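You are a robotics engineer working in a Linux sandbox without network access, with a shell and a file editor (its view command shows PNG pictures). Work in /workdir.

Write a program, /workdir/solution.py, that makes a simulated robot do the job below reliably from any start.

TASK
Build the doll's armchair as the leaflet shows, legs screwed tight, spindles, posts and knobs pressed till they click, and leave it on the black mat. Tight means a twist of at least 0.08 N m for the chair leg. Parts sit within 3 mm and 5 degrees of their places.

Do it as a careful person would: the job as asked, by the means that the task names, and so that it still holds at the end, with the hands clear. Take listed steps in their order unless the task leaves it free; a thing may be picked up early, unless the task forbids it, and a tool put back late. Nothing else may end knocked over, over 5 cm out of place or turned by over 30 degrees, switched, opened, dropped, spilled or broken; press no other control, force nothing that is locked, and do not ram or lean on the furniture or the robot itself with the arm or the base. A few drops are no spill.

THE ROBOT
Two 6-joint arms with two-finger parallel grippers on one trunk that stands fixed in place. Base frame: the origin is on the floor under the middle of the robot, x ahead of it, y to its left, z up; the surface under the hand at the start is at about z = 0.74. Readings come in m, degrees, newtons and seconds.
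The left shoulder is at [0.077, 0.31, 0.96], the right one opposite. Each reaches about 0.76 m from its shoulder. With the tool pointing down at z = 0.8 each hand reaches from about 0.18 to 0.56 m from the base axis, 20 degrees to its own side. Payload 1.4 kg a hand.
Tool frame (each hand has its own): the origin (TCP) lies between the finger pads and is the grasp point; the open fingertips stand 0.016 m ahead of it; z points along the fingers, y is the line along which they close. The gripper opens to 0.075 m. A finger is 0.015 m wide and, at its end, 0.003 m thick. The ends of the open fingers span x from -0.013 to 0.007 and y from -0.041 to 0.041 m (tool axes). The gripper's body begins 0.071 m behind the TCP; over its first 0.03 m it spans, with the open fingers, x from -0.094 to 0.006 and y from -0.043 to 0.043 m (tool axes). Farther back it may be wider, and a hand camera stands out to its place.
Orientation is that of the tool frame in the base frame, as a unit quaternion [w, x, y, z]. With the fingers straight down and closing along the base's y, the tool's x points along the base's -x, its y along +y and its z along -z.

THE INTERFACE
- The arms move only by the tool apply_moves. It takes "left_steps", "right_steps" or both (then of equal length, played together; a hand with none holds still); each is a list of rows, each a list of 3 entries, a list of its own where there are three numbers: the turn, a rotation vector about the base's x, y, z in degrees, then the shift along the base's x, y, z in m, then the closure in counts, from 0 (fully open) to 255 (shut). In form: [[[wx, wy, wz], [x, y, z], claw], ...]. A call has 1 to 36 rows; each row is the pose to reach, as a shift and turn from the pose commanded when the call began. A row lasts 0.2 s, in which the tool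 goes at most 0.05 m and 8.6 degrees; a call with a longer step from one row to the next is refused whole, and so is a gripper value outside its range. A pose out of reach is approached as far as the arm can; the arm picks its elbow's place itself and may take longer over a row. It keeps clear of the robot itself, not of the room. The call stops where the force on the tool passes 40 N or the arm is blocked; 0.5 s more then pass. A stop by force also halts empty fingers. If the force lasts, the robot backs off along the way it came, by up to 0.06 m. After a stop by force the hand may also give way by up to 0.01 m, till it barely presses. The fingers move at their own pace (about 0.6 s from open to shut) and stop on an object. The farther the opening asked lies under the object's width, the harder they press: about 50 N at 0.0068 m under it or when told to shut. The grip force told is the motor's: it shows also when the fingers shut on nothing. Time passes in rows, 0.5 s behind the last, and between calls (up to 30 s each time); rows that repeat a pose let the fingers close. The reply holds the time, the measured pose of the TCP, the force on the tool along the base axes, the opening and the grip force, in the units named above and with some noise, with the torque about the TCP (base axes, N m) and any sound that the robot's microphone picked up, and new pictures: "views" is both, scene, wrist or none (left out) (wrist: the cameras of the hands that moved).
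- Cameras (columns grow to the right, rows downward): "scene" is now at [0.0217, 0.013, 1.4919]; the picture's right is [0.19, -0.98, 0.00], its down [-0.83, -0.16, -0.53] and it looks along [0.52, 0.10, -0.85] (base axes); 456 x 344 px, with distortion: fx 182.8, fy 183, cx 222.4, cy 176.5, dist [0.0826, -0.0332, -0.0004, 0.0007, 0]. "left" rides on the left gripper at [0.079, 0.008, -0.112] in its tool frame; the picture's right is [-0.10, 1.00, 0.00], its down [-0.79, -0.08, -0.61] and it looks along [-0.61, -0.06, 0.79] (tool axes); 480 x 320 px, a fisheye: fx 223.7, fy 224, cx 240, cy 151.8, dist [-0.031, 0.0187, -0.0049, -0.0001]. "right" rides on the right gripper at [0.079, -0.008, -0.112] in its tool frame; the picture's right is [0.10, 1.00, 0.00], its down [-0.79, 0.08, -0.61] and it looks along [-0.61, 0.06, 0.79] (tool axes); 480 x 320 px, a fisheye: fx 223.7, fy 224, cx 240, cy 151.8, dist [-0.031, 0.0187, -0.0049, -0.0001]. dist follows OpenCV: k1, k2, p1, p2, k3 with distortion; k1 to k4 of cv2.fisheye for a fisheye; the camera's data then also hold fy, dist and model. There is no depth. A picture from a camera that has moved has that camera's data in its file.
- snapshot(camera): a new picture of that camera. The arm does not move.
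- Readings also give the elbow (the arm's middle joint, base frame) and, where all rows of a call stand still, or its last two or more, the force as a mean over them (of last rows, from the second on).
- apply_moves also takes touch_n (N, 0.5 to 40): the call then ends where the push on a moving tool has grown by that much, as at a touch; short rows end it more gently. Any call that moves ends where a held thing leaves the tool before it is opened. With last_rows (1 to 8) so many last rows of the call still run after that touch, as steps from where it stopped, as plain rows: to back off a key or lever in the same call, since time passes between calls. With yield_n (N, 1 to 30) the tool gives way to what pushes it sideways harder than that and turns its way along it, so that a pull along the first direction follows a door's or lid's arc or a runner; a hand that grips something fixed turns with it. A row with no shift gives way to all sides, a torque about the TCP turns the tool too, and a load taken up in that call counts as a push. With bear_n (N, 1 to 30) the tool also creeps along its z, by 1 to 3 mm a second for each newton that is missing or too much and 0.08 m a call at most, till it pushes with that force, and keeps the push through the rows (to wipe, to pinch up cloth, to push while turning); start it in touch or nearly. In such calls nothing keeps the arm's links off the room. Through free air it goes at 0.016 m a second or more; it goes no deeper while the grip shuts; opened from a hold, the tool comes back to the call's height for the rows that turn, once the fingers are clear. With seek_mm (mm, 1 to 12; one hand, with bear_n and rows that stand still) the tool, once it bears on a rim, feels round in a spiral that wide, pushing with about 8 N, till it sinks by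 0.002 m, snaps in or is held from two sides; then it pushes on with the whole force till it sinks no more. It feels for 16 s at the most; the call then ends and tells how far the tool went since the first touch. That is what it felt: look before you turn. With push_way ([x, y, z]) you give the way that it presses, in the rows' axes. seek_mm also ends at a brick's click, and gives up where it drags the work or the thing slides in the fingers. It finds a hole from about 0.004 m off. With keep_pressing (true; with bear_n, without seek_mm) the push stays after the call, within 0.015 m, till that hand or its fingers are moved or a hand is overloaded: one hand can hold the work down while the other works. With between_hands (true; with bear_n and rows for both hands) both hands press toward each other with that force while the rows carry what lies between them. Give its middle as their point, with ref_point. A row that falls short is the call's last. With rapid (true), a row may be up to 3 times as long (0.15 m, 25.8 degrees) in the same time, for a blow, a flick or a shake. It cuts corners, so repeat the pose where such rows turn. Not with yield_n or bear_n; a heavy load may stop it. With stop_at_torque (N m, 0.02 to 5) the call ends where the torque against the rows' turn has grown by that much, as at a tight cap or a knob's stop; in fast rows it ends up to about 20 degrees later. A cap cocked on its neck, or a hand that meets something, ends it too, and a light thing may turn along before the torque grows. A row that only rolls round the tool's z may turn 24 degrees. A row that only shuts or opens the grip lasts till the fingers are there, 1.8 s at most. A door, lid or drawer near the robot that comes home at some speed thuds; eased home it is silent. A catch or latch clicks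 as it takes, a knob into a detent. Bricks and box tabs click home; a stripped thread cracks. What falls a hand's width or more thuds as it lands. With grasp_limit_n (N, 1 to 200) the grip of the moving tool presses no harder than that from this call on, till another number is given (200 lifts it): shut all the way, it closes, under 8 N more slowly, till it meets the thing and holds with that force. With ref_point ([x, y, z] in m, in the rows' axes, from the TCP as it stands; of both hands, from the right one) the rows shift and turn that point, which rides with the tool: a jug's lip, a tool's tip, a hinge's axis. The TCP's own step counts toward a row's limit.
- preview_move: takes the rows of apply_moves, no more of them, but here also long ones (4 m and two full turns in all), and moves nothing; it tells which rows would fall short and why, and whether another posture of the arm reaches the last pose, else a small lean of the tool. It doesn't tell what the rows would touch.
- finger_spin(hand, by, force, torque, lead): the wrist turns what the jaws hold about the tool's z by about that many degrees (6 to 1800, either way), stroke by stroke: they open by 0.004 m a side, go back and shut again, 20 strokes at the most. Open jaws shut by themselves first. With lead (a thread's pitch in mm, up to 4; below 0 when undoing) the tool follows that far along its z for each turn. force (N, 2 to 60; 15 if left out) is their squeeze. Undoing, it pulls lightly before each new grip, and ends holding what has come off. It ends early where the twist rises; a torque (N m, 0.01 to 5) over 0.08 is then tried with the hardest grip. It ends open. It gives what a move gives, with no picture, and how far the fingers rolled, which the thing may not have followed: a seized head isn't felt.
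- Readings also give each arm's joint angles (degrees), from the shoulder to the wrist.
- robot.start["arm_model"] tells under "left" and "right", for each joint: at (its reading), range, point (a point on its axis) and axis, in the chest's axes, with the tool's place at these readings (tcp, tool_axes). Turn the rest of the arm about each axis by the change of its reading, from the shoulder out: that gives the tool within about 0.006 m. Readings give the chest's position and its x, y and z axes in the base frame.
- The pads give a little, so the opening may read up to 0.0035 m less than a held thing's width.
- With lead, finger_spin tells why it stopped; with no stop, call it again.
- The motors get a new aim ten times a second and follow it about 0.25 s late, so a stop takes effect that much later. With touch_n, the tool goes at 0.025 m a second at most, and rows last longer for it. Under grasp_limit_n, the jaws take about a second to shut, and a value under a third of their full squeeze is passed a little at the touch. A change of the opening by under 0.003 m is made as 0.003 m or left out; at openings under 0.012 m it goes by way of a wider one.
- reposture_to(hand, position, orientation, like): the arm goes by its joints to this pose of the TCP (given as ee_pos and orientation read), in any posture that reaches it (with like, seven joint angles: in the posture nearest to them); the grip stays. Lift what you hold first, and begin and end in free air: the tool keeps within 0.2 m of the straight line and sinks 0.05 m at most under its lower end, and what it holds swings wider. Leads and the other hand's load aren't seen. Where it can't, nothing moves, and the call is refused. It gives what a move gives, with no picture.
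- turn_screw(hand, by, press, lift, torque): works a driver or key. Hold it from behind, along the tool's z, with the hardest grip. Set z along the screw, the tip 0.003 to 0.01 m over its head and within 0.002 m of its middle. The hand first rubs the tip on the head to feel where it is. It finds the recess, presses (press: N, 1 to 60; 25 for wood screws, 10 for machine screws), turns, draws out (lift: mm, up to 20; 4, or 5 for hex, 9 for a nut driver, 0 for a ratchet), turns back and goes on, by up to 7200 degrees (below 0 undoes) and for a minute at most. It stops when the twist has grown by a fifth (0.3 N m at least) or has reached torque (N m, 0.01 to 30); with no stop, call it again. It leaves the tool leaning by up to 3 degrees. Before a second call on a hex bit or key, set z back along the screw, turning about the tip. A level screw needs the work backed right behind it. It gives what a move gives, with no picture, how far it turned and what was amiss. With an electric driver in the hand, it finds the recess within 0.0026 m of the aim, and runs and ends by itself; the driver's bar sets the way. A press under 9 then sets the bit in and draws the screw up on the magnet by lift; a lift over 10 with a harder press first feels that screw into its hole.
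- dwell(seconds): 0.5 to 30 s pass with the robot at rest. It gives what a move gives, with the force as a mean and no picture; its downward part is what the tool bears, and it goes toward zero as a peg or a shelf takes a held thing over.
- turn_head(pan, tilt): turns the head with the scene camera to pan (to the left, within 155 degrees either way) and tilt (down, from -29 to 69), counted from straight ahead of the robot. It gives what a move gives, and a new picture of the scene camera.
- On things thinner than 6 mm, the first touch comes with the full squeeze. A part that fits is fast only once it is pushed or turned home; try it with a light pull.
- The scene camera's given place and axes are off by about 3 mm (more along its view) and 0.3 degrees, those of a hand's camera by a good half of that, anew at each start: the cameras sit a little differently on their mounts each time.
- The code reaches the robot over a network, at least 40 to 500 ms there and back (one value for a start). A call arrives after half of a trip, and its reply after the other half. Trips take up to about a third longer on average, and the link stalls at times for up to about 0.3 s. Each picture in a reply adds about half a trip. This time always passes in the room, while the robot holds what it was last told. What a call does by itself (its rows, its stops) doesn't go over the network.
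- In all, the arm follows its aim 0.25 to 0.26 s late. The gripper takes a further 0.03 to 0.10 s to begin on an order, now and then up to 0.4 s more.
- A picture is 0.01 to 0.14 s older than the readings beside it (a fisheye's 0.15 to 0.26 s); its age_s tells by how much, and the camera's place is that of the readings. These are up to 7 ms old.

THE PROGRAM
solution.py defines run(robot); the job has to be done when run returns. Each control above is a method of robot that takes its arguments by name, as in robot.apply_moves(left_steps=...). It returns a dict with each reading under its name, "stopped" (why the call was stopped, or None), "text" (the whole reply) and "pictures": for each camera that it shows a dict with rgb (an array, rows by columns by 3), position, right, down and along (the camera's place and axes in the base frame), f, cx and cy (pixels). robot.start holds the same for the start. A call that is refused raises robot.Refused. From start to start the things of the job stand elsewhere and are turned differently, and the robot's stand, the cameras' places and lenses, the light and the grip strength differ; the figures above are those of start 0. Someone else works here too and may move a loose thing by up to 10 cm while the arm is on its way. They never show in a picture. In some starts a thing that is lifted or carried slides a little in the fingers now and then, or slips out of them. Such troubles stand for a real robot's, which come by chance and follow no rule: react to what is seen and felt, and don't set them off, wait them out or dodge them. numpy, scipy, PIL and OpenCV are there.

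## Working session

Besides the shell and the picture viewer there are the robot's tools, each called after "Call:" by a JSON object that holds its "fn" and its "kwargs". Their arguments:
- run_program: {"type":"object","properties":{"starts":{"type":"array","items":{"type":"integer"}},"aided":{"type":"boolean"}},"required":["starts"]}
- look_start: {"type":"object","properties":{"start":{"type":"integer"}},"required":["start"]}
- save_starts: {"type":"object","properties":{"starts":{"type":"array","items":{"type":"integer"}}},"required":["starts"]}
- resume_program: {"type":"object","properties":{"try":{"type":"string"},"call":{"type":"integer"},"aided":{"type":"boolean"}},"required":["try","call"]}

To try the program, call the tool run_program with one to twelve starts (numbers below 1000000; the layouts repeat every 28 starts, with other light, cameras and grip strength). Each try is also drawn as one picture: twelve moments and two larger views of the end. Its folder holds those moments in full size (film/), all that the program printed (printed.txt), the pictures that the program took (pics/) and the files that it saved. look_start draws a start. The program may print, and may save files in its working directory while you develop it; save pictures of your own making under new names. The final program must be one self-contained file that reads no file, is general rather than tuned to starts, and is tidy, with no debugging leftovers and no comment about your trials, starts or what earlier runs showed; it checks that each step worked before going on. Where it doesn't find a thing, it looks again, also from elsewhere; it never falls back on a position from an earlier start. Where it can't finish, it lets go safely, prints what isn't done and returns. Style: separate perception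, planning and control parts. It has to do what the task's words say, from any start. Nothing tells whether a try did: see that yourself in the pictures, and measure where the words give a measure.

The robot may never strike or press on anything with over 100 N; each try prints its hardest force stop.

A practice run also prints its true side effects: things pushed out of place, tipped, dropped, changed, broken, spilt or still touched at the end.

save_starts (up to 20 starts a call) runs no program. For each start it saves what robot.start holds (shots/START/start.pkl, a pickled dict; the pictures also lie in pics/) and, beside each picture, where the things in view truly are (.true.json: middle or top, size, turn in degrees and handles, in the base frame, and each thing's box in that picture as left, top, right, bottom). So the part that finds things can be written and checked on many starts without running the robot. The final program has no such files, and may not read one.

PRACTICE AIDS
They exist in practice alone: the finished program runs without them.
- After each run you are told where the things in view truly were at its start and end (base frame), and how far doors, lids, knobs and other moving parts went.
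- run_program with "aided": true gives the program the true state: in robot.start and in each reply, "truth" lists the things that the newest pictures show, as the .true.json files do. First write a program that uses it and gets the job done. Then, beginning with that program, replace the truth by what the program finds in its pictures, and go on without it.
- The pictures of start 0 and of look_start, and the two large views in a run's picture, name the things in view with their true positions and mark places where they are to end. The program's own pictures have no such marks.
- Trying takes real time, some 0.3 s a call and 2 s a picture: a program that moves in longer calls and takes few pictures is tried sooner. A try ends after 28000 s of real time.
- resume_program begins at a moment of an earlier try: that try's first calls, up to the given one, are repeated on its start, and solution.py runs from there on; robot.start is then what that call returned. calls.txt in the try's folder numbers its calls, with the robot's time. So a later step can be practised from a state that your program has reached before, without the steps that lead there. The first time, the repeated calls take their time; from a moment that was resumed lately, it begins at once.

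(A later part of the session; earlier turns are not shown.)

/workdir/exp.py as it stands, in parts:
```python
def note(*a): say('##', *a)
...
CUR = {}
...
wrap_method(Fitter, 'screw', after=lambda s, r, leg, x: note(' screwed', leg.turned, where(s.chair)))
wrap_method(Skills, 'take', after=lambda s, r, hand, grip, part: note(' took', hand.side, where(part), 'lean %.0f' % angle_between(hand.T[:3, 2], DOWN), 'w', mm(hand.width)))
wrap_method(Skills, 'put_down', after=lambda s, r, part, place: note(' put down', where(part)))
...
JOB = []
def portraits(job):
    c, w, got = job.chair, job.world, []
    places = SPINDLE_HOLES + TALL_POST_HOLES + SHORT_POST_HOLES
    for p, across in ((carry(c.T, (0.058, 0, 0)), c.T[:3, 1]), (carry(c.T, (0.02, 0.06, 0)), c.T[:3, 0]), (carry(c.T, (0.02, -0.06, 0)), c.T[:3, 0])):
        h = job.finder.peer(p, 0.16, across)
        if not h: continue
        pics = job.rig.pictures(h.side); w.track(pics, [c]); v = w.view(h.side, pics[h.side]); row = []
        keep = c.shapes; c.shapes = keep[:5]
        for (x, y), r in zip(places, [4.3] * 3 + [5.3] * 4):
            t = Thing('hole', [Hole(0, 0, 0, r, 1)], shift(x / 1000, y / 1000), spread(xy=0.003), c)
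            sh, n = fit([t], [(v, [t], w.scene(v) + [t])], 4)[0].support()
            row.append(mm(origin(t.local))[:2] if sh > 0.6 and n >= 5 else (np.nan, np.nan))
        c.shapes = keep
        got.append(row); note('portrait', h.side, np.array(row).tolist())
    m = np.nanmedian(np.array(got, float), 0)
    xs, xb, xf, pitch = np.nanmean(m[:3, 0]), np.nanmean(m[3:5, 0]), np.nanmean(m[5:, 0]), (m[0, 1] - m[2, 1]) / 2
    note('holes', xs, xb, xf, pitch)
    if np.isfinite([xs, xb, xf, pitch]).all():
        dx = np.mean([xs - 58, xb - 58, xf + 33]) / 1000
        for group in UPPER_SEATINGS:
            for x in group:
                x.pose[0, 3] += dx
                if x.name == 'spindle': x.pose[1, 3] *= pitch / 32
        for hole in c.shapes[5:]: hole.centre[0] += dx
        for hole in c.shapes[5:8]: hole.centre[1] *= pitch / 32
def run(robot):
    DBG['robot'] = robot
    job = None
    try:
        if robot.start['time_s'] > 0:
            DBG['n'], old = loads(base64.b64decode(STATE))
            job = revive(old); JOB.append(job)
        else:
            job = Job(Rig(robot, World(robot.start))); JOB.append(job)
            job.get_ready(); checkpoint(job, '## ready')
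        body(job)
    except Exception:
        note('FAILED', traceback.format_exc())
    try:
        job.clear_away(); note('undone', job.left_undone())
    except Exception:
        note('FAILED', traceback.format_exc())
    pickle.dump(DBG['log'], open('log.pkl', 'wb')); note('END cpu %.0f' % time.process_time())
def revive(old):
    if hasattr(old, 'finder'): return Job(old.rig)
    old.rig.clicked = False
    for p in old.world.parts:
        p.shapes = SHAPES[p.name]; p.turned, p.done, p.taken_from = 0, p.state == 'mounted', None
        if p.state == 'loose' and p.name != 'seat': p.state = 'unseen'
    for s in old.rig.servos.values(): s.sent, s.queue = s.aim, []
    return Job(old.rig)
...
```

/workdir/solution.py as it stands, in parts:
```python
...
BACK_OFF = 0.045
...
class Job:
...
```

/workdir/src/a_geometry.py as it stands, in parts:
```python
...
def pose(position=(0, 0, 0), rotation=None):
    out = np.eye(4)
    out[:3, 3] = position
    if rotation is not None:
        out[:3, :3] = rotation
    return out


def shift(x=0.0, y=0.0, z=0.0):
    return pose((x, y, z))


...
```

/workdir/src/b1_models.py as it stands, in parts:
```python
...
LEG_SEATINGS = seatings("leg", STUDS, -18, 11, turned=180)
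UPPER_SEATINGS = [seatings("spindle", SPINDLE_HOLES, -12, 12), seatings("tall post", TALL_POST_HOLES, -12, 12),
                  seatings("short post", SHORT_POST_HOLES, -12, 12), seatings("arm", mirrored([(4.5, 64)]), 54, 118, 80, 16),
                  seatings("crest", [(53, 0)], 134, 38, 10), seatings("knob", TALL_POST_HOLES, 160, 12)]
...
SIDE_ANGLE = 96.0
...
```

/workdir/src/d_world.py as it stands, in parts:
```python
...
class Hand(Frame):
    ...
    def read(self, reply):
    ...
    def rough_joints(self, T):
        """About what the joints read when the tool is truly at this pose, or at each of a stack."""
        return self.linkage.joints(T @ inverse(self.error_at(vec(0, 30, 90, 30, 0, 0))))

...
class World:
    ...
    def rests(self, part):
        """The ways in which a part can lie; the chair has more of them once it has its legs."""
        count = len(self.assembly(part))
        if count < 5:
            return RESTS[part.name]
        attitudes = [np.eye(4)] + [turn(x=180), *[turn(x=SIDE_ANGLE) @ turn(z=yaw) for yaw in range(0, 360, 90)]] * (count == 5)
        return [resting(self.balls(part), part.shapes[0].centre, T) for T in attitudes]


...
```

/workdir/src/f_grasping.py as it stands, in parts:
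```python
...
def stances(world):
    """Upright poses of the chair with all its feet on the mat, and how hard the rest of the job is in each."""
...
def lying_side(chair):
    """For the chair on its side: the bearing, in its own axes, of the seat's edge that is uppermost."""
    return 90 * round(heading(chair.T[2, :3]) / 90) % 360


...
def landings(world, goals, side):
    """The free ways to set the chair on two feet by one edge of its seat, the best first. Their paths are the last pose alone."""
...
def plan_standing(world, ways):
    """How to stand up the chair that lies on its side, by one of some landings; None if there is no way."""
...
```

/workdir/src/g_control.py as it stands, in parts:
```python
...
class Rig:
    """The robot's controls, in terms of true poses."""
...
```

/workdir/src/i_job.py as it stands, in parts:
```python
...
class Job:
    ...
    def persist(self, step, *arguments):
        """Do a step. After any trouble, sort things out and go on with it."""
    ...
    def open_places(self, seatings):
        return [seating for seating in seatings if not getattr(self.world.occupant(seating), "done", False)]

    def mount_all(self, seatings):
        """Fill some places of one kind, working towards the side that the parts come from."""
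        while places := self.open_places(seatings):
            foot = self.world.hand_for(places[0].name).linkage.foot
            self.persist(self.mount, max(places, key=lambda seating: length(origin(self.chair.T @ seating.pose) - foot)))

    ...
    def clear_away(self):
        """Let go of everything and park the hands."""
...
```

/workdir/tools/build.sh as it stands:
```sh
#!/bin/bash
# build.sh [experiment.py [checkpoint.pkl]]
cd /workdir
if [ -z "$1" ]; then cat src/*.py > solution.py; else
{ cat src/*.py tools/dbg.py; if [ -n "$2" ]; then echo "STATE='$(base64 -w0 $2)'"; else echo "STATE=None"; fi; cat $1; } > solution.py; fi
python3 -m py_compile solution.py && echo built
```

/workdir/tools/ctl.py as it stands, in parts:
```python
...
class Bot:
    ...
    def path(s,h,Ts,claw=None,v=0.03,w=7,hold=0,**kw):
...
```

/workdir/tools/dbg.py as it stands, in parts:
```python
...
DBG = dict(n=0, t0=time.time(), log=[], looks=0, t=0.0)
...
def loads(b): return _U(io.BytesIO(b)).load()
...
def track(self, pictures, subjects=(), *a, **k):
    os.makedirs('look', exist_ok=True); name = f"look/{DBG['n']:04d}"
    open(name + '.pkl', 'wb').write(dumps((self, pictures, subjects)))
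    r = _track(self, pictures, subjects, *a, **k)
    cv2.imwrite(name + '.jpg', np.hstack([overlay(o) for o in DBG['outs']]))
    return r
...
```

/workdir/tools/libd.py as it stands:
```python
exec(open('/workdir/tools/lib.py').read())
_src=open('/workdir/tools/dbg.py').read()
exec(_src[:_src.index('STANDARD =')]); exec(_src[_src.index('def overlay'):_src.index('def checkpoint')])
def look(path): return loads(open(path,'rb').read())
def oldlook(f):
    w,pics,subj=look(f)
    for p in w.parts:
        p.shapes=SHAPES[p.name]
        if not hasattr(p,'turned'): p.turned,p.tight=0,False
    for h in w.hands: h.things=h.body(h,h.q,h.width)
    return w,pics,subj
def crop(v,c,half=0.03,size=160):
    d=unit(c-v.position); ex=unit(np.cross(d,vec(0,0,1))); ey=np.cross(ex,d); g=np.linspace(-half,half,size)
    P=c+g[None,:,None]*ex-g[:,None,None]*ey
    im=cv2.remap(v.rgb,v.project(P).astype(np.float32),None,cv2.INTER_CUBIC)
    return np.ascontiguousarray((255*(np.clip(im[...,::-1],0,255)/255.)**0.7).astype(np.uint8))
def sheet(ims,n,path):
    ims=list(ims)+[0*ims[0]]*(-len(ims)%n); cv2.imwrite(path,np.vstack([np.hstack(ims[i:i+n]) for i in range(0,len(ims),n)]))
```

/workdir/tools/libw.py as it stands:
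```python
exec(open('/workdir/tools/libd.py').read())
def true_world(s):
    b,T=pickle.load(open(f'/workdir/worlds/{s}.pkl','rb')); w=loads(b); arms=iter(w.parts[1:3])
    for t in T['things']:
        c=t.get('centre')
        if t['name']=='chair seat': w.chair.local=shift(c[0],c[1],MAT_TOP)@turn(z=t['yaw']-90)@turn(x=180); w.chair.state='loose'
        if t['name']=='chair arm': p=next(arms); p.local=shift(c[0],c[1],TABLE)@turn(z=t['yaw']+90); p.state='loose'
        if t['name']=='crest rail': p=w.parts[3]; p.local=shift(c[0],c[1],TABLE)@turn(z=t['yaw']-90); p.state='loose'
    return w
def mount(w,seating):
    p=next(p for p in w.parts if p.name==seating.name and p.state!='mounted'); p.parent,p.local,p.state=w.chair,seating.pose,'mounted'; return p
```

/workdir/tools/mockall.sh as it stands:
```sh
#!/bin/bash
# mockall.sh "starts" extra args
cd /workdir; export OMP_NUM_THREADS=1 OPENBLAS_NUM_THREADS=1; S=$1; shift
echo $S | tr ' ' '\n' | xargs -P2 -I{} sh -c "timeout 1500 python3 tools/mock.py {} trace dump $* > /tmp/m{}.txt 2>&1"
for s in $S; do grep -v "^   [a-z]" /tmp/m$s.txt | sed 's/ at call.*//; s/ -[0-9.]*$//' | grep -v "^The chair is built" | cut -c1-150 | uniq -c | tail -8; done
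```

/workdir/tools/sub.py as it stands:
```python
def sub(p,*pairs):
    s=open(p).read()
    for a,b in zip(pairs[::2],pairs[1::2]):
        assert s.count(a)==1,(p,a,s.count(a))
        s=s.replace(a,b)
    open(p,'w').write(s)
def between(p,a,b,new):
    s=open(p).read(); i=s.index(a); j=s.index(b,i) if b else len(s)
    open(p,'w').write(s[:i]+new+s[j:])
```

```bash
cd /workdir; export OMP_NUM_THREADS=1; python3 - <<'EOF'
exec(open('tools/sub.py').read())
between('exp.py','def portraits','def run(robot)','')
between('exp.py','def revive',None,'''def revive(old): return Job(old.rig)
class TooLong(Exception): pass
_c2 = Rig.call
def call2(self, control, **kw):
    if DBG['t'] > LIMIT[0]: LIMIT[0] = 1e9; raise TooLong()
    return _c2(self, control, **kw)
Rig.call = call2; LIMIT = [3000]
def onward(job, step, *a):
    try: step(*a)
    except Stuck as t:
        note('SKIPPED', t); CUR.clear(); job.clear_away()
def body(job):
    onward(job, job.persist, job.clear_ground)
    job.mount_all(LEG_SEATINGS)
    job.persist(job.finder.find_loose_parts, True)
    onward(job, job.persist, job.clear_ground)
    job.persist(job.turn_upright)
    globals()['ATTEMPTS'] = 3
    for seatings in UPPER_SEATINGS:
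        if seatings[0].name in ('arm', 'crest', 'knob') and job.open_places(UPPER_SEATINGS[1]): break
        onward(job, job.mount_all, seatings)
''')
sub('exp.py',"hand, grip, part: note(' took', hand.side,","hand, grip, part, *a: note(' took', hand.side, '' if grip.square else 'askew',")
EOF
tools/mockall.sh "0 5" fast exp > /tmp/a.txt; grep -a "TROUBLE\|SKIP\|FAILED\|undone\|^start\|askew" /tmp/m0.txt /tmp/m5.txt | cut -c1-200;  tools/mockall.sh "12 3" fast rackknob; grep -h "search\|put_down" /tmp/m12.txt /tmp/m3.txt
```

```text
/tmp/m0.txt:[10 17s w0] ## FAILED Traceback (most recent call last):
/tmp/m0.txt:[13 24s w1] ## undone ['4 x leg', '3 x spindle', '2 x tall post', '2 x short post', '2 x arm', '1 x crest', '2 x knob', 'standing the chair on the mat']
/tmp/m0.txt:start 0: robot 24s calls 13 pics 5 cpu 1 takes 0 true mounted 0 yaw 0 [-0.     0.004]
/tmp/m5.txt:[10 19s w0] ## FAILED Traceback (most recent call last):
/tmp/m5.txt:[13 26s w1] ## undone ['4 x leg', '3 x spindle', '2 x tall post', '2 x short post', '2 x arm', '1 x crest', '2 x knob', 'standing the chair on the mat']
/tmp/m5.txt:start 5: robot 26s calls 13 pics 5 cpu 1 takes 0 true mounted 0 yaw -8 [-0.016  0.001]
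      1 MOCK: knob at [0.576 0.35  0.749]
      1 start 12: robot 1218s calls 581 pics 173 cpu 138 takes 22 true mounted 16 yaw -75 [ 0.001 -0.011]
      1 MOCK: knob at [0.577 0.258 0.749] 34
      1 start 3: robot 1294s calls 628 pics 189 cpu 424 takes 24 true mounted 16 yaw -45 [-0. -0.]
   search crest  cpu 0 robot 6
   search arm  cpu 0 robot 5
   search arm  cpu 0 robot 3
   search knob  cpu 0 robot 4
   search knob  cpu 0 robot 0
   put_down arm  cpu 2 robot 19
   search knob  cpu 0 robot 0
   search knob  cpu 1 robot 20
   put_down arm  cpu 1 robot 16
   put_down crest  cpu 0 robot 13
   put_down knob  cpu 1 robot 15
   search crest  cpu 0 robot 5
   search arm  cpu 0 robot 5
   search arm  cpu 0 robot 4
   search knob  cpu 1 robot 6
   search knob  cpu 0 robot 0
   put_down knob  cpu 0 robot 13
   search knob  cpu 0 robot 0
   search knob  cpu 10 robot 78
   put_down knob  cpu 0 robot 12
   put_down arm  cpu 0 robot 12
   put_down arm  cpu 0 robot 14
   put_down knob  cpu 4 robot 15
   put_down knob  cpu 7 robot 17
```

```bash
cd /workdir; export OMP_NUM_THREADS=1; sed -i "s/    cv2.imwrite(name + '.jpg', np.hstack/    if 'outs' in DBG: cv2.imwrite(name + '.jpg', np.hstack/" tools/dbg.py; tools/mockall.sh "0 5" fast exp > /tmp/a.txt; grep -a "TROUBLE\|SKIP\|FAILED\|undone\|^start\|askew" /tmp/m0.txt /tmp/m5.txt | cut -c1-200; grep -a "   mount" /tmp/m0.txt | tr '\n' ';'
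```

```text
/tmp/m0.txt:[129 271s w26] ##  took left askew arm held [ 0.588 -0.006  0.747] x94 z[ 0. -0.  1.] lean 35 w 34.2
/tmp/m0.txt:[511 1051s w143] ##  took left askew knob held [0.674 0.334 0.749] x89 z[-0.12  0.99  0.  ] lean 35 w 22.7
/tmp/m0.txt:[586 1219s w265] ## undone []
/tmp/m0.txt:start 0: robot 1219s calls 586 pics 172 cpu 260 takes 23 true mounted 16 yaw 45 [-0. -0.]
/tmp/m5.txt:[161 335s w52] ## TROUBLE the chair cannot be stood up turn_upright < f < persist
/tmp/m5.txt:[164 342s w54] ## TROUBLE the chair cannot be stood up turn_upright < f < persist
/tmp/m5.txt:[166 344s w57] ## TROUBLE the chair cannot be stood up turn_upright < f < persist
/tmp/m5.txt:[168 347s w59] ## TROUBLE the chair cannot be stood up turn_upright < f < persist
/tmp/m5.txt:[170 350s w62] ## TROUBLE the chair cannot be stood up turn_upright < f < persist
/tmp/m5.txt:[172 352s w64] ## FAILED Traceback (most recent call last):
/tmp/m5.txt:[175 361s w64] ## undone ['3 x spindle', '2 x tall post', '2 x short post', '2 x arm', '1 x crest', '2 x knob', 'standing the chair on the mat']
/tmp/m5.txt:start 5: robot 361s calls 175 pics 58 cpu 64 takes 6 true mounted 4 yaw 16 [-0.02  -0.043]
   mount leg cpu 3 robot 49;   mount leg cpu 2 robot 34;   mount leg cpu 3 robot 41;   mount leg cpu 2 robot 34;   mount spindle cpu 2 robot 57;   mount spindle cpu 3 robot 52;   mount spindle cpu 3 robot 55;   mount tall post cpu 2 robot 46;   mount tall post cpu 3 robot 54;   mount short post cpu 3 robot 41;   mount short post cpu 3 robot 50;   mount arm cpu 13 robot 106;   mount arm cpu 3 robot 66;   mount crest cpu 11 robot 97;   mount knob cpu 75 robot 86;   mount knob cpu 89 robot 83;
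```

```bash
cd /workdir; export OMP_NUM_THREADS=1; grep -a -A14 "## lay_down" /tmp/m5.txt | cut -c1-220; grep -a "## *chair" /tmp/m5.txt; cat > tools/t47.py <<'EOF'
exec(open('/workdir/tools/libw.py').read())
w=loads(open(f'/tmp/mock{sys.argv[1]}.pkl','rb').read()); T0=w.chair.T
ways=landings(w,stances(w),lying_side(w.chair)); print(T0.round(3))
for d in (0,0.002,0.005,0.01):
    w.chair.local=shift(-0.7*d,0.7*d)@T0; o=plan_standing(w,ways)
    print(d,o and (o.cost,o.hand.side,o.hand.rough_joints(np.concatenate([o.path[:1]@o.grip.pose@shift(z=-BACK_OFF),o.path@o.grip.pose]))[:3].round()))
EOF
python3 tools/t47.py 5
```

```text
[136 287s w49] ## lay_down left tipped 0.0 to r[ 112.22   15.39 -124.63] t[361.9 -56.5 820.1]
[140 296s w49] left [0.3753 0.1089 0.8284] q [-12.  33. 110.  42. -60.  95.] lag [-0.6 -0.7  0.9 -0.9 -0.6 -0.6] F [0. 0. 0.] M [0. 0. 0.] w 41.3 miss [ 0.2  0.  -0.3] [ 0.   0.1 -0. ]
[142 300s w49] left [0.3691 0.0846 0.8141] q [-16.  33. 113.  31. -60.  87.] lag [-0.6  0.6  0.8 -0.9 -0.4 -0.6] F [0. 0. 0.] M [0. 0. 0.] w 41.3 miss [ 0.1 -0.  -0.2] [-0.   0.1 -0. ]
[142 300s w49]   settle True [ 0.1 -0.  -0.2]
[143 301s w49] ##  took left  seat held [ 0.363 -0.004  0.751] x-44 z[-0. -0. -1.] lean 60 w 23.2
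[144 304s w49] left [0.3693 0.0846 0.8238] q [-16.  32. 113.  33. -60.  87.] lag [-0.5 -0.7 -0.8  0.6 -0.4 -0.5] F [0. 0. 0.] M [0. 0. 0.] w 23.2 miss [ 0.2 -0.1 -0.3] [0.  0.1 0. ]
[147 310s w49] left [0.375  0.0538 0.8775] q [-23.  31.  96.  45. -49.  46.] lag [-0.6  0.5 -0.9  0.9  0.8 -0.4] F [0. 0. 0.] M [0. 0. 0.] w 23.2 miss [-0.2 -0.2 -0.6] [-0.1  0.2  0. ]
[150 317s w49] left [0.4028 0.0284 0.9012] q [-21.  50.  65.  68. -54.  11.] lag [ 0.4  0.8 -1.2  1.1 -0.7 -0.3] F [0. 0. 0.] M [0. 0. 0.] w 23.2 miss [-0.9 -1.  -0.1] [ 0.1 -0.  -0.1]
[153 323s w49] left [0.4171 0.0268 0.8787] q [-17.  59.  67.  61. -69. -12.] lag [ 0.4  0.3  0.4 -0.2 -0.7  0.9] F [0. 0. 0.] M [0. 0. 0.] w 23.2 miss [-1.1 -1.2 -1. ] [ 0.2  0.2 -0. ]
[156 326s w49] left [0.4169 0.0269 0.8676] q [-17.  61.  67.  60. -69. -12.] lag [ 0.4  0.8  0.4 -0.2 -0.7  1.1] F [0. 0. 0.] M [0. 0. 0.] w 23.2 miss [-1.  -1.1 -0.4] [ 0.1  0.1 -0. ]
[159 334s w49] left [0.4326 0.0717 0.8864] q [-11.  65.  55.  82. -67.   3.] lag [ 0.4  0.9 -1.3  1.2  0.7  1. ] F [0. 0. 0.] M [0. 0. 0.] w 43.4 miss [-0.8 -1.3  0.1] [ 0.1  0.1 -0.1]
   lay_down left cpu 0 robot 49
[161 335s w49] ##  chair r[ 125.35   17.22 -112.86] t[361.3 -58.8 816.6]
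[161 335s w49] CHECKPOINT turned
   turn_upright cpu 15 robot 49
[161 335s w49] ##  chair r[ 125.35   17.22 -112.86] t[361.3 -58.8 816.6]
[[ 0.101  0.27  -0.958  0.361]
 [ 0.028 -0.963 -0.268 -0.059]
 [-0.995 -0.    -0.105  0.817]
 [ 0.     0.     0.     1.   ]]
0 None
0.002 None
0.005 None
0.01 None
```

```bash
cd /workdir; export OMP_NUM_THREADS=1; sed -i 's/\*\[turn(x=SIDE_ANGLE) @ turn(z=yaw)/*[turn(x=180 - SIDE_ANGLE) @ turn(z=yaw)/' src/d_world.py; grep -c "180 - SIDE_ANGLE" src/d_world.py; tools/build.sh exp.py; cp -r src bak/src_run14; (nohup tools/mockall.sh "$(seq 0 27 | tr '\n' ' ')" fast > /tmp/all1.txt 2>&1 &)
```

```text
1
built
```

Call:
{"fn": "run_program", "kwargs": {"starts": [3,9,10,12,18,19,23,8,25,0,7,20]}}

```text
start 3: the program ran to its end; ended at 2134 s after 875 calls; force stops 0; side effects: none; picture: runs/014_start3/film.png
truly, at the start (base frame, m): black mat top [0.43, -0.012, 0.742], turned -90.0 degrees; chair seat middle [0.42, -0.006, 0.757], turned 94.0 degrees; chair arm middle [0.388, 0.298, 0.747], turned 114.0 degrees; chair arm middle [0.351, 0.179, 0.747], turned 131.0 degrees; crest rail middle [0.358, -0.37, 0.753], turned -111.0 degrees; chair leg middle [0.54, 0.327, 0.796], turned 90.0 degrees; chair leg middle [0.54, 0.271, 0.796], turned 90.0 degrees; chair leg middle [0.54, 0.215, 0.796], turned 90.0 degrees; chair leg middle [0.54, 0.159, 0.796], turned 90.0 degrees; dark back spindle middle [0.43, -0.202, 0.826], turned -90.0 degrees; dark back spindle middle [0.43, -0.247, 0.826], turned -90.0 degrees; dark back spindle middle [0.43, -0.293, 0.826], turned -90.0 degrees; tall back post middle [0.54, -0.296, 0.84], turned -90.0 degrees; tall back post middle [0.54, -0.345, 0.84], turned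 -90.0 degrees; short arm post middle [0.54, -0.2, 0.789], turned -90.0 degrees; short arm post middle [0.54, -0.248, 0.789], turned -90.0 degrees
truly, at the end (base frame, m): black mat top [0.43, -0.012, 0.742], turned -90.0 degrees; chair seat middle [0.433, -0.01, 0.846], turned -134.0 degrees; chair arm middle [0.392, -0.059, 0.922], turned -134.0 degrees; chair arm middle [0.481, 0.033, 0.922], turned -134.0 degrees; crest rail middle [0.471, -0.047, 1.007], turned -134.0 degrees; chair leg middle [0.349, -0.018, 0.792], turned -119.0 degrees; chair leg middle [0.438, 0.074, 0.792], turned -149.0 degrees; chair leg middle [0.431, -0.097, 0.792], turned -164.0 degrees; chair leg middle [0.52, -0.005, 0.792], turned -75.0 degrees; dark back spindle middle [0.492, -0.025, 0.926], turned -44.0 degrees; dark back spindle middle [0.471, -0.047, 0.926], turned -29.0 degrees; dark back spindle middle [0.45, -0.068, 0.926], turned -44.0 degrees; tall back post middle [0.515, -0.001, 0.94], turned 1.0 degrees; tall back post middle [0.427, -0.093, 0.94], turned -44.0 degrees; short arm post middle [0.452, 0.06, 0.889], turned -44.0 degrees; short arm post middle [0.363, -0.032, 0.889], turned -44.0 degrees
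 | l  r[-0.01 -0.2  -0.15] t[-0.3  0.3  0.1] | knob 0.68 r[-2.74  1.22 -2.94] t[ 0.6 -0.6  1.8] | seat 0.73 r[0.02 0.15 0.44] t[-0.1 -0.8 -0.1]
Trouble: the knob is not in its hole
[856 2072s w3879] ## TROUBLE the knob is not in its hole insert < mount < persist
[857 2074s w3882] apply_moves stops so far: 1
[858 2075s w3885] apply_moves stops so far: 1
Trouble: no way to bring the knob to its place
[858 2075s w3897] ## TROUBLE no way to bring the knob to its place plan_carry < bring < mount < persist
[859 2088s w3928] apply_moves stops so far: 1
[860 2089s w3930] apply_moves stops so far: 1
Trouble: no way to bring the knob to its place
[860 2089s w3941] ## SKIPPED no way to bring the knob to its place
[861 2101s w3974] apply_moves stops so far: 1
[862 2108s w3989] apply_moves stops so far: 1
[863 2109s w3991] apply_moves stops so far: 1
[864 2109s w3992] look 0.99/316 | l  r[ 0.16 -0.03  0.12] t[ 0.3 -1.   0.6] | knob 0.92 r[2.96 1.2  3.96] t[-0.5  0.7 -1.7]
[865 2110s w3994] apply_moves stops so far: 1
[866 2111s w3996] apply_moves stops so far: 1
[866 2111s w3996]   settle True [ 1.   0.  -0.4]
[867 2114s w4000] apply_moves stops so far: 1
[867 2114s w4000] left [0.2464 0.1117 0.7604] q [-47.  14. 148.  -4.  -4.  19.] lag [ 0.3  1.1  0.5 -1.2 -0.   0.8] F [ 0.8 -1.2  1.8] M [0.03 0.06 0.02] w 17.8 miss [-4.  -1.2  0.4] [ 0.1  0.3 -0.6]
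[868 2116s w4004] apply_moves stops so far: 1
[868 2116s w4004] left [0.2459 0.1126 0.7573] q [-47.  14. 148.  -4.  -4.  19.] lag [ 1.1  2.   0.6 -2.3  0.4  0.7] F [-1.6  2.4  8.8] M [ 0.06  0.14 -0.05] w 17.8 miss [-4.5 -0.2  3.3] [ 0.2  0.4 -0.6]
[869 2117s w4005] apply_moves stops so far: 1
[870 2122s w4010] apply_moves stops so far: 1
[870 2122s w4010] left [0.249  0.1075 0.8329] q [-47.  -0. 140.  18.  -3.  19.] lag [ 0.1 -0.4 -0.3 -0.1  0.3  0. ] F [ 2.7  1.  -2.2] M [-0.05  0.02 -0.04] w 37.8 miss [-2.7 -1.4  0.8] [ 0.   0.1 -0.3]
[870 2122s w4010] ##  put down knob loose [0.249 0.105 0.749] x113 z[ 0.42 -0.91 -0.  ]
[871 2126s w4014] apply_moves stops so far: 1
[871 2126s w4014] left [0.2378 0.1227 0.8831] q [-47. -11. 137.  32.  -4.  20.] lag [ 1.  -0.  -0.6  0.2 -0.5  0.8] F [ 0.4  0.5 -2.7] M [-0.07 -0.04  0.03] w 37.8 miss [-2.8 -1.3  1.1] [-0.3 -0.1 -0.5]
[872 2131s w4019] apply_moves stops so far: 1
[873 2132s w4019] apply_moves stops so far: 1
[874 2133s w4020] apply_moves stops so far: 1
[875 2134s w4021] apply_moves stops so far: 1
[875 2134s w4021] ## undone ['2 x knob']
[875 2134s w4021] ## END cpu 586

start 9: the program ran to its end; ended at 402 s after 155 calls; force stops 0; side effects: none; picture: runs/014_start9/film.png
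truly, at the start (base frame, m): black mat top [0.43, 0.038, 0.742], turned -90.0 degrees; chair seat middle [0.446, 0.036, 0.757], turned 82.0 degrees; chair arm middle [0.483, 0.317, 0.747], turned -6.0 degrees; chair arm middle [0.455, 0.454, 0.747], turned -95.0 degrees; crest rail middle [0.305, -0.203, 0.753], turned -130.0 degrees; chair leg middle [0.54, 0.377, 0.796], turned 90.0 degrees; chair leg middle [0.54, 0.321, 0.796], turned 90.0 degrees; chair leg middle [0.54, 0.265, 0.796], turned 90.0 degrees; chair leg middle [0.54, 0.209, 0.796], turned 90.0 degrees; dark back spindle middle [0.43, -0.152, 0.826], turned -90.0 degrees; dark back spindle middle [0.43, -0.197, 0.826], turned -90.0 degrees; dark back spindle middle [0.43, -0.243, 0.826], turned -90.0 degrees; tall back post middle [0.54, -0.246, 0.84], turned -90.0 degrees; tall back post middle [0.54, -0.295, 0.84], turned -90.0 degrees; short arm post middle [0.54, -0.15, 0.789], turned -90.0 degrees; short arm post middle [0.54, -0.198, 0.789], turned -90.0 degrees
truly, at the end (base frame, m): black mat top [0.43, 0.038, 0.742], turned -90.0 degrees; chair seat middle [0.462, 0.035, 0.757], turned 67.0 degrees; chair arm middle [0.483, 0.317, 0.747], turned -6.0 degrees; chair arm middle [0.455, 0.454, 0.747], turned -95.0 degrees; crest rail middle [0.305, -0.203, 0.753], turned -130.0 degrees; chair leg middle [0.54, 0.377, 0.796], turned 90.0 degrees; chair leg middle [0.54, 0.321, 0.796], turned 90.0 degrees; chair leg middle [0.54, 0.265, 0.796], turned 90.0 degrees; chair leg middle [0.491, -0.048, 0.81], turned -8.0 degrees; dark back spindle middle [0.43, -0.152, 0.826], turned -90.0 degrees; dark back spindle middle [0.43, -0.197, 0.826], turned -90.0 degrees; dark back spindle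 middle [0.43, -0.243, 0.826], turned -90.0 degrees; tall back post middle [0.54, -0.246, 0.84], turned -90.0 degrees; tall back post middle [0.54, -0.295, 0.84], turned -90.0 degrees; short arm post middle [0.54, -0.15, 0.789], turned -90.0 degrees; short arm post middle [0.54, -0.198, 0.789], turned -90.0 degrees
t 0.85 r[ 0.03  0.02 -4.01] t[-4.2  4.3  0.1]
[139 384s w779] right [ 0.4897 -0.0472  0.8192] q [ 30.  61.  48.  71. -15.  87.] lag [ 0.2  0.5 -0.3  0.5  0.4  1.9] F [-4.2 -3.9  4.7] M [ 0.   -0.01  0.3 ] w 21.4 miss [ 0.6 -1.1 -0.8] [-0.6 -0.1  1.2]
[140 384s w781] look 0.93/621 | r  r[-0.17 -0.13 -0.19] t[-0.1 -0.2 -0.1] | seat 0.90 r[ 0.02  0.05 -2.08] t[-2.5  2.4  0. ]
[141 386s w784] right [ 0.4882 -0.0477  0.8192] q [ 30.  62.  46.  75. -15.  95.] lag [-0.2  0.6 -0.5  0.4  0.8  2.1] F [-5.2 -4.2  4.1] M [-0.04 -0.07  0.31] w 21.4 miss [-0.8 -1.7 -0.8] [-0.6  0.3  1.5]
[142 386s w786] look 0.90/611 | r  r[-0.18 -0.04  0.11] t[ 0.3  0.5 -0.2] | seat 0.90 r[0.02 0.03 4.25] t[ 3.8 -3.9 -0. ]
Trouble: a straight move is out of the right hand's reach
[143 388s w789] ## TROUBLE a straight move is out of the right hand's reach glide < glide < withdraw < screw < mount < persist
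Trouble: a straight move is out of the right hand's reach
[145 390s w791] ## TROUBLE a straight move is out of the right hand's reach glide < glide < withdraw < recover < persist
Trouble: a straight move is out of the right hand's reach
[147 393s w793] ## TROUBLE a straight move is out of the right hand's reach glide < glide < withdraw < recover < persist
Trouble: a straight move is out of the right hand's reach
[149 395s w795] ## TROUBLE a straight move is out of the right hand's reach glide < glide < withdraw < recover < persist
Trouble: a straight move is out of the right hand's reach
[151 397s w796] ## TROUBLE a straight move is out of the right hand's reach glide < glide < withdraw < recover < persist
Trouble: a straight move is out of the right hand's reach
[153 400s w798] ## FAILED Traceback (most recent call last):
  File "solution.py", line 2801, in run
    body(job)
    ~~~~^^^^^
  File "solution.py", line 2822, in body
    job.mount_all(LEG_SEATINGS)
    ~~~~~~~~~~~~~^^^^^^^^^^^^^^
  File "solution.py", line 2613, in mount_all
    self.persist(self.mount, max(places, key=lambda seating: length(origin(self.chair.T @ seating.pose) - foot)))
    ~~~~~~~~~~~~^^^^^^^^^^^^^^^^^^^^^^^^^^^^^^^^^^^^^^^^^^^^^^^^^^^^^^^^^^^^^^^^^^^^^^^^^^^^^^^^^^^^^^^^^^^^^^^^^
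  File "solution.py", line 2531, in persist
    raise Stuck(str(trouble))
<run_path>.Stuck: a straight move is out of the right hand's reach

[155 402s w800] ## undone ['3 x leg', '3 x spindle', '2 x tall post', '2 x short post', '2 x arm', '1 x crest', '2 x knob', 'standing the chair on the mat']
[155 402s w800] ## END cpu 119

start 10: the program ran to its end; ended at 1749 s after 840 calls; force stops 0; side effects: none; picture: runs/014_start10/film.png
truly, at the start (base frame, m): black mat top [0.38, 0.038, 0.742], turned -90.0 degrees; chair seat middle [0.401, 0.059, 0.757], turned 92.0 degrees; chair arm middle [0.372, 0.291, 0.747], turned -99.0 degrees; chair arm middle [0.359, 0.43, 0.747], turned -141.0 degrees; crest rail middle [0.237, -0.154, 0.753], turned 93.0 degrees; chair leg middle [0.49, 0.377, 0.796], turned 90.0 degrees; chair leg middle [0.49, 0.321, 0.796], turned 90.0 degrees; chair leg middle [0.49, 0.265, 0.796], turned 90.0 degrees; chair leg middle [0.49, 0.209, 0.796], turned 90.0 degrees; dark back spindle middle [0.38, -0.152, 0.826], turned -90.0 degrees; dark back spindle middle [0.38, -0.197, 0.826], turned -90.0 degrees; dark back spindle middle [0.38, -0.243, 0.826], turned -90.0 degrees; tall back post middle [0.49, -0.246, 0.84], turned -90.0 degrees; tall back post middle [0.49, -0.295, 0.84], turned -90.0 degrees; short arm post middle [0.49, -0.15, 0.789], turned -90.0 degrees; short arm post middle [0.49, -0.198, 0.789], turned -90.0 degrees
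truly, at the end (base frame, m): chair seat middle [0.385, 0.026, 0.846], turned -165.0 degrees; chair arm middle [0.448, 0.038, 0.922], turned -165.0 degrees; chair arm middle [0.325, 0.005, 0.922], turned -165.0 degrees; crest rail middle [0.399, -0.025, 1.007], turned 15.0 degrees; chair leg middle [0.309, 0.062, 0.792], turned -138.0 degrees; chair leg middle [0.339, -0.047, 0.792], turned 166.0 degrees; chair leg middle [0.462, -0.014, 0.792], turned -178.0 degrees; dark back spindle middle [0.428, -0.017, 0.926], turned -135.0 degrees; dark back spindle middle [0.399, -0.025, 0.926], turned -61.0 degrees; dark back spindle middle [0.37, -0.033, 0.926], turned -75.0 degrees; tall back post middle [0.461, -0.008, 0.94], turned -15.0 degrees; tall back post middle [0.337, -0.042, 0.94], turned -75.0 degrees; short arm post middle [0.437, 0.077, 0.889], turned -75.0 degrees; short arm post middle [0.314, 0.043, 0.889], turned -75.0 degrees; acorn knob middle [0.51, 0.466, 0.749], turned 108.0 degrees; acorn knob middle [0.461, -0.008, 1.035], turned 140.0 degrees
[ 39.  21.  76.  42. -14.  18.] lag [-0.2  1.2 -1.3  1.   0.9  0.5] F [-4.8 -4.1 -0.7] M [ 0.04 -0.13  0.04] w 18.5 miss [0.6 0.3 2. ] [-0.  -0.4  0. ]
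[824 1723s w2559]   rel knob pins [[0.7, 0.1, 1.0]] tilt [-0.1 -0.4  0. ] F [-4.8 -4.1 -0.7] click False
[825 1725s w2564] apply_moves stops so far: 2
[825 1725s w2564] ##   push 4.0 knob pins [[0.3, -0.1, 0.5]] tilt [-0.2 -0.3 -0. ] F [0.3 0.5 6. ] click False 
[826 1726s w2571] apply_moves stops so far: 2
[826 1726s w2571] ##   push 8.0 knob pins [[0.2, -0.0, -1.0]] tilt [-0.2  0.1  0. ] F [ 1.9  1.9 11.7] click False 
[827 1728s w2576] apply_moves stops so far: 2
[827 1728s w2576] ##   push 12.0 knob pins [[-0.8, -0.5, -2.5]] tilt [-0.4  0.5  0. ] F [ 0.1 -1.1 13.9] click False 
[828 1729s w2581] apply_moves stops so far: 2
[828 1729s w2581] ##   push 16.0 knob pins [[-1.4, -0.8, -4.1]] tilt [-0.6  0.9  0. ] F [-1.2 -1.  16.7] click False 
[829 1731s w2591] apply_moves stops so far: 3 | stopped in row 4 (right hand): the arm was blocked; the commanded pose is now the measured one
[829 1731s w2591] ##   push 20.0 knob pins [[2.4, 0.4, 0.5]] tilt [-0.2 -0.1 -0.1] F [-1.6  0.9  2.4] click False stopped in row 4 (right hand): the arm was blocked; the commanded pose is now the measured one
[830 1733s w2596] apply_moves stops so far: 3
[830 1733s w2596] ##   push None knob pins [[2.6, 0.5, 0.6]] tilt [-0.2 -0.2 -0.1] F [-0.8 -0.3  1.8] click False 
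[831 1733s w2599] look 0.78/633 | r  r[ 0.15 -0.28  0.12] t[-0.5 -0.4 -0.4] | knob 0.73 r[ 0.32 -2.23  1.11] t[1.  0.2 0.5] | seat 0.73 r[-0.26 -0.02 -0.25] t[-0.4  1.4 -0. ]
[832 1734s w2603] apply_moves stops so far: 3
[833 1737s w2606] apply_moves stops so far: 3
[833 1737s w2606] right [ 0.4221 -0.0213  1.0598] q [ 41.  16.  75.  51. -16.  20.] lag [ 0.5 -0.9 -2.1 -0.1 -0.4  0.3] F [ 0.1 -1.9 -3.6] M [ 0.04 -0.04  0.1 ] w 30.5 miss [ -3.4  -2.6 -11.3] [-1.3  1.8 -0. ]
[834 1737s w2609] look 0.79/551 | r  r[ 0.11  0.32 -0.17] t[0.8 0.1 0.9] | knob 0.67 r[ 0.01 -0.24  0.  ] t[ 0.  -0.1  1.9] | seat 0.73 r[ 0.09 -0.    0.22] t[-0.  -0.9  0.2]
Trouble: the knob is not home
[834 1737s w2609] ## SKIPPED the knob is not home
[835 1739s w2610] apply_moves stops so far: 3
[836 1740s w2612] apply_moves stops so far: 3
[837 1745s w2618] apply_moves stops so far: 3
[838 1747s w2620] apply_moves stops so far: 3
[839 1748s w2621] apply_moves stops so far: 3
[840 1749s w2622] apply_moves stops so far: 3
[840 1749s w2622] ## undone ['2 x knob']
[840 1749s w2622] ## END cpu 181

start 12: the program ran to its end; ended at 2012 s after 912 calls; force stops 0; side effects: none; picture: runs/014_start12/film.png
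truly, at the start (base frame, m): black mat top [0.43, 0.138, 0.742], turned -90.0 degrees; chair seat middle [0.411, 0.138, 0.757], turned 98.0 degrees; chair arm middle [0.444, 0.312, 0.747], turned 107.0 degrees; chair arm middle [0.439, 0.456, 0.747], turned -46.0 degrees; crest rail middle [0.33, -0.18, 0.753], turned -146.0 degrees; chair leg middle [0.54, 0.477, 0.796], turned 90.0 degrees; chair leg middle [0.54, 0.421, 0.796], turned 90.0 degrees; chair leg middle [0.54, 0.365, 0.796], turned 90.0 degrees; chair leg middle [0.54, 0.309, 0.796], turned 90.0 degrees; dark back spindle middle [0.43, -0.051, 0.826], turned -90.0 degrees; dark back spindle middle [0.43, -0.097, 0.826], turned -90.0 degrees; dark back spindle middle [0.43, -0.143, 0.826], turned -90.0 degrees; tall back post middle [0.54, -0.146, 0.84], turned -90.0 degrees; tall back post middle [0.54, -0.194, 0.84], turned -90.0 degrees; short arm post middle [0.54, -0.05, 0.789], turned -90.0 degrees; short arm post middle [0.54, -0.098, 0.789], turned -90.0 degrees
truly, at the end (base frame, m): chair seat middle [0.424, 0.141, 0.846], turned -132.0 degrees; chair arm middle [0.471, 0.185, 0.922], turned -132.0 degrees; chair arm middle [0.385, 0.09, 0.922], turned -132.0 degrees; crest rail middle [0.464, 0.105, 1.007], turned -132.0 degrees; chair leg middle [0.34, 0.131, 0.792], turned -57.0 degrees; chair leg middle [0.425, 0.054, 0.792], turned 171.0 degrees; dark back spindle middle [0.484, 0.128, 0.926], turned -27.0 degrees; dark back spindle middle [0.463, 0.106, 0.926], turned -42.0 degrees; dark back spindle middle [0.443, 0.083, 0.926], turned -74.0 degrees; tall back post middle [0.506, 0.153, 0.94], turned -87.0 degrees; tall back post middle [0.42, 0.058, 0.94], turned -57.0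 degrees; short arm post middle [0.441, 0.212, 0.889], turned -104.0 degrees; short arm post middle [0.355, 0.117, 0.889], turned -60.0 degrees; acorn knob middle [0.42, 0.058, 1.034], turned 169.0 degrees; acorn knob middle [0.506, 0.153, 1.034], turned -160.0 degrees; dark segment middle [0.445, -0.685, 0.75], turned -176.0 degrees
78s w3090] look 0.77/534 0.77/588 | l  r[-0.1  -0.22  0.02] t[ 0.9  0.6 -0.2] | r  r[-0.04  0.04 -0.01] t[-0.2 -0.  -0.3] | knob 0.70 r[-1.07  1.9   0.23] t[-0.2 -0.2  0.2] | seat 0.77 r[0.02 0.14 0.07] t[0.1 0.1 0.1]
[899 1980s w3093] apply_moves stops so far: 2
[900 1982s w3095] apply_moves stops so far: 2
[900 1982s w3095]   settle True knob pins [[0.1, 0.2, 15.4]] tilt [-0.1 -0.2 -0.5] F [ 0.6 -1.9 -2.2] click False
[901 1984s w3103] apply_moves stops so far: 2
[901 1984s w3103] left [0.4081 0.0615 1.0345] q [-49.  -3. 144. -56.  37.   8.] lag [-0.8  0.8  0.5 -0.2  0.8  0.1] F [-0.4  0.2  2.9] M [0.03 0.08 0.01] w 18.0 miss [-0.1 -0.1 -1.3] [ 0.  -0.1 -0.5]
[901 1984s w3103]   rel knob pins [[-0.0, -0.3, 3.7]] tilt [ 0.1 -0.1 -0.5] F [-0.4  0.2  2.9] click False
[901 1984s w3103] ##  engaged 12.0 knob pins [[-0.0, -0.3, 3.7]] tilt [ 0.1 -0.1 -0.5] F [-0.4  0.2  2.9] click False
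[902 1986s w3109] apply_moves stops so far: 2
[902 1986s w3109] left [0.4086 0.0609 1.0341] q [-49.  -2. 145. -59.  37.   8.] lag [-0.8  1.   0.7  0.9  0.9 -0.1] F [-1.   0.2  4.2] M [ 0.04  0.03 -0.07] w 18.0 miss [ 0.5 -0.8  4.3] [-1.  -0.9 -0.5]
[902 1986s w3109]   rel knob pins [[0.8, -0.9, 3.5]] tilt [-0.7 -1.1 -0.5] F [-1.   0.2  4.2] click False
[903 1987s w3117] apply_moves stops so far: 2
[903 1987s w3117] ##   push 4.0 knob pins [[0.5, -0.1, 1.8]] tilt [-0.6 -1.  -0.1] F [ 0.2 -1.   4.9] click False 
[904 1989s w3122] apply_moves stops so far: 2
[904 1989s w3122] ##   push 8.0 knob pins [[-0.1, 0.2, -0.6]] tilt [-0.3 -0.5 -0.2] F [-0.1  0.4  9.2] click False 
[905 1990s w3127] apply_moves heard: snap | stops so far: 2
[905 1990s w3127] ##   push 12.0 knob pins [[-1.2, -0.1, -4.0]] tilt [-0.2 -0.3 -0.3] F [ 0.7  0.6 13. ] click True 
[906 1992s w3133] apply_moves stops so far: 2
[906 1992s w3133] ##   push None knob pins [[-0.6, -0.4, 0.3]] tilt [-0.5 -1.2 -0.3] F [-0.6  0.4 -0.8] click True 
[907 1993s w3135] apply_moves stops so far: 2
[908 1997s w3140] apply_moves stops so far: 2
[908 1997s w3140] left [0.3552 0.0727 1.0269] q [-57. -11. 154. -59.  45.  10.] lag [-0.8 -0.1  0.6 -0.3  0.8  0.1] F [ 3.5 -2.5 -1. ] M [-0.03  0.03 -0.06] w 29.9 miss [-0.2  1.3  2. ] [-0.1 -0.3 -0.3]
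[908 1997s w3140] CHECKPOINT ## mounted knob
[909 1998s w3141] apply_moves stops so far: 2
[910 2005s w3149] apply_moves stops so far: 2
[911 2006s w3151] apply_moves stops so far: 2
[912 2012s w3156] apply_moves stops so far: 2
[912 2012s w3156] ## undone []
[912 2012s w3156] ## END cpu 259

start 18: the program ran to its end; ended at 1982 s after 748 calls; force stops 0; side effects: none; picture: runs/014_start18/film.png
truly, at the start (base frame, m): black mat top [0.38, 0.038, 0.742], turned -90.0 degrees; chair seat middle [0.395, 0.029, 0.757], turned 91.0 degrees; chair arm middle [0.258, 0.201, 0.747], turned 131.0 degrees; chair arm middle [0.341, 0.389, 0.747], turned -167.0 degrees; crest rail middle [0.222, -0.047, 0.753], turned 102.0 degrees; chair leg middle [0.49, 0.377, 0.796], turned 90.0 degrees; chair leg middle [0.49, 0.321, 0.796], turned 90.0 degrees; chair leg middle [0.49, 0.265, 0.796], turned 90.0 degrees; chair leg middle [0.49, 0.209, 0.796], turned 90.0 degrees; dark back spindle middle [0.38, -0.152, 0.826], turned -90.0 degrees; dark back spindle middle [0.38, -0.197, 0.826], turned -90.0 degrees; dark back spindle middle [0.38, -0.243, 0.826], turned -90.0 degrees; tall back post middle [0.49, -0.246, 0.84], turned -90.0 degrees; tall back post middle [0.49, -0.295, 0.84], turned -90.0 degrees; short arm post middle [0.49, -0.15, 0.789], turned -90.0 degrees; short arm post middle [0.49, -0.198, 0.789], turned -90.0 degrees
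truly, at the end (base frame, m): chair seat middle [0.371, 0.04, 0.846], turned -163.0 degrees; chair arm middle [0.435, 0.055, 0.922], turned -163.0 degrees; chair arm middle [0.312, 0.018, 0.922], turned -164.0 degrees; crest rail middle [0.386, -0.01, 1.007], turned 17.0 degrees; chair leg middle [0.294, 0.075, 0.792], turned -163.0 degrees; chair leg middle [0.327, -0.035, 0.792], turned 152.0 degrees; dark back spindle middle [0.415, -0.002, 0.926], turned -134.0 degrees; dark back spindle middle [0.387, -0.01, 0.926], turned -60.0 degrees; dark back spindle middle [0.358, -0.019, 0.926], turned -84.0 degrees; tall back post middle [0.448, 0.008, 0.94], turned -13.0 degrees; tall back post middle [0.325, -0.029, 0.94], turned -74.0 degrees; short arm post middle [0.423, 0.092, 0.889], turned -59.0 degrees; short arm post middle [0.3, 0.056, 0.889], turned -71.0 degrees; acorn knob middle [0.198, 0.081, 0.749], turned -32.0 degrees; acorn knob middle [0.199, 0.404, 0.749], turned 168.0 degrees; red finial middle [0.32, 0.645, 0.751], turned -90.0 degrees
 23.] lag [ 0.3 -0.5  0.3 -0.9 -0.2  0.6] F [3.2 1.9 2.2] M [-0.02  0.05  0.06] w 19.3 miss [-0.7  1.3  0.2] [0.  0.1 0.1]
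[728 1928s w2645]   rel crest pins [[-1.6, 63.6, 15.1], [-1.5, -64.4, 15.3]] tilt [-0.1  0.1  0.1] F [3.2 1.9 2.2] click False
[730 1928s w2652] look 0.81/639 0.77/635 | l  r[ 0.01 -0.01  0.05] t[ 0.2  0.2 -0.1] | r  r[ 0.11 -0.04  0.02] t[-0.4 -0.2 -0.5] | crest 0.65 r[0.09 0.02 0.04] t[ 0.  -0.2  0.3] | seat 0.80 r[ 0.04 -0.   -0.18] t[-0.3  0.   0.2]
[731 1932s w2658]   settle True crest pins [[-0.7, 63.6, 11.1], [-0.3, -64.4, 11.1]] tilt [-0.   0.   0.2] F [-0.4 -0.3 -1. ] click False
[732 1935s w2665] right [ 0.3856 -0.0091  1.0191] q [ 44.  16.  82.  50. -15.  23.] lag [-0.3 -0.5  0.2 -0.7 -0.5  0.7] F [1.9 2.5 1.1] M [-0.05  0.06  0.04] w 19.3 miss [ 0.3  0.3 -0.2] [-0.  0. -0.]
[732 1935s w2665]   rel crest pins [[-0.1, 64.3, 2.8], [-0.2, -63.7, 2.8]] tilt [-0. -0. -0.] F [1.9 2.5 1.1] click False
[732 1935s w2665] ##  engaged 10.0 crest pins [[-0.1, 64.3, 2.8], [-0.2, -63.7, 2.8]] tilt [-0. -0. -0.] F [1.9 2.5 1.1] click False
[733 1937s w2671] right [ 0.3859 -0.009   1.0166] q [ 44.  16.  83.  49. -15.  23.] lag [-0.3 -0.4  0.4 -0.8 -0.3  0.5] F [2.1 2.3 2.4] M [ 0.01  0.04 -0.01] w 19.3 miss [0.5 0.4 1.4] [ 0.1 -0.1 -0. ]
[733 1937s w2671]   rel crest pins [[-0.2, 64.6, 0.5], [-0.3, -63.4, 0.2]] tilt [ 0.1  0.  -0. ] F [2.1 2.3 2.4] click False
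[734 1938s w2676] ##   push None crest pins [[-0.1, 64.5, 0.5], [-0.2, -63.5, 0.2]] tilt [ 0.1  0.  -0. ] F [2.5 2.5 2. ] click False 
[736 1944s w2686] right [ 0.375  -0.0103  1.0681] q [ 45.  16.  71.  61. -15.  24.] lag [ 0.3  0.8 -1.   0.8 -0.6  0.8] F [-3.8 -5.5 -4.5] M [ 0.09 -0.01  0.03] w 31.1 miss [0.6 1.8 0.3] [ 0.2 -0.2  0.1]
[738 1944s w2691] look 0.83/636 0.74/508 | l  r[ 0.02  0.02 -0.03] t[-0.2 -0.1 -0.2] | r  r[0.04 0.02 0.05] t[-0.9  0.7 -0.8] | crest 0.70 r[-0.23 -1.49  0.29] t[-0.2  0.   0.1] | seat 0.73 r[0.24 0.03 0.01] t[-0.2  0.1 -0.2]
[738 1944s w2692] CHECKPOINT ## mounted crest
Trouble: no way to bring the knob to its place
[738 1944s w2699] ## TROUBLE no way to bring the knob to its place plan_carry < bring < mount < persist
Trouble: no way to bring the knob to its place
[740 1953s w2714] ## TROUBLE no way to bring the knob to its place plan_carry < bring < mount < persist
Trouble: no way to bring the knob to its place
[742 1960s w2730] ## SKIPPED no way to bring the knob to its place
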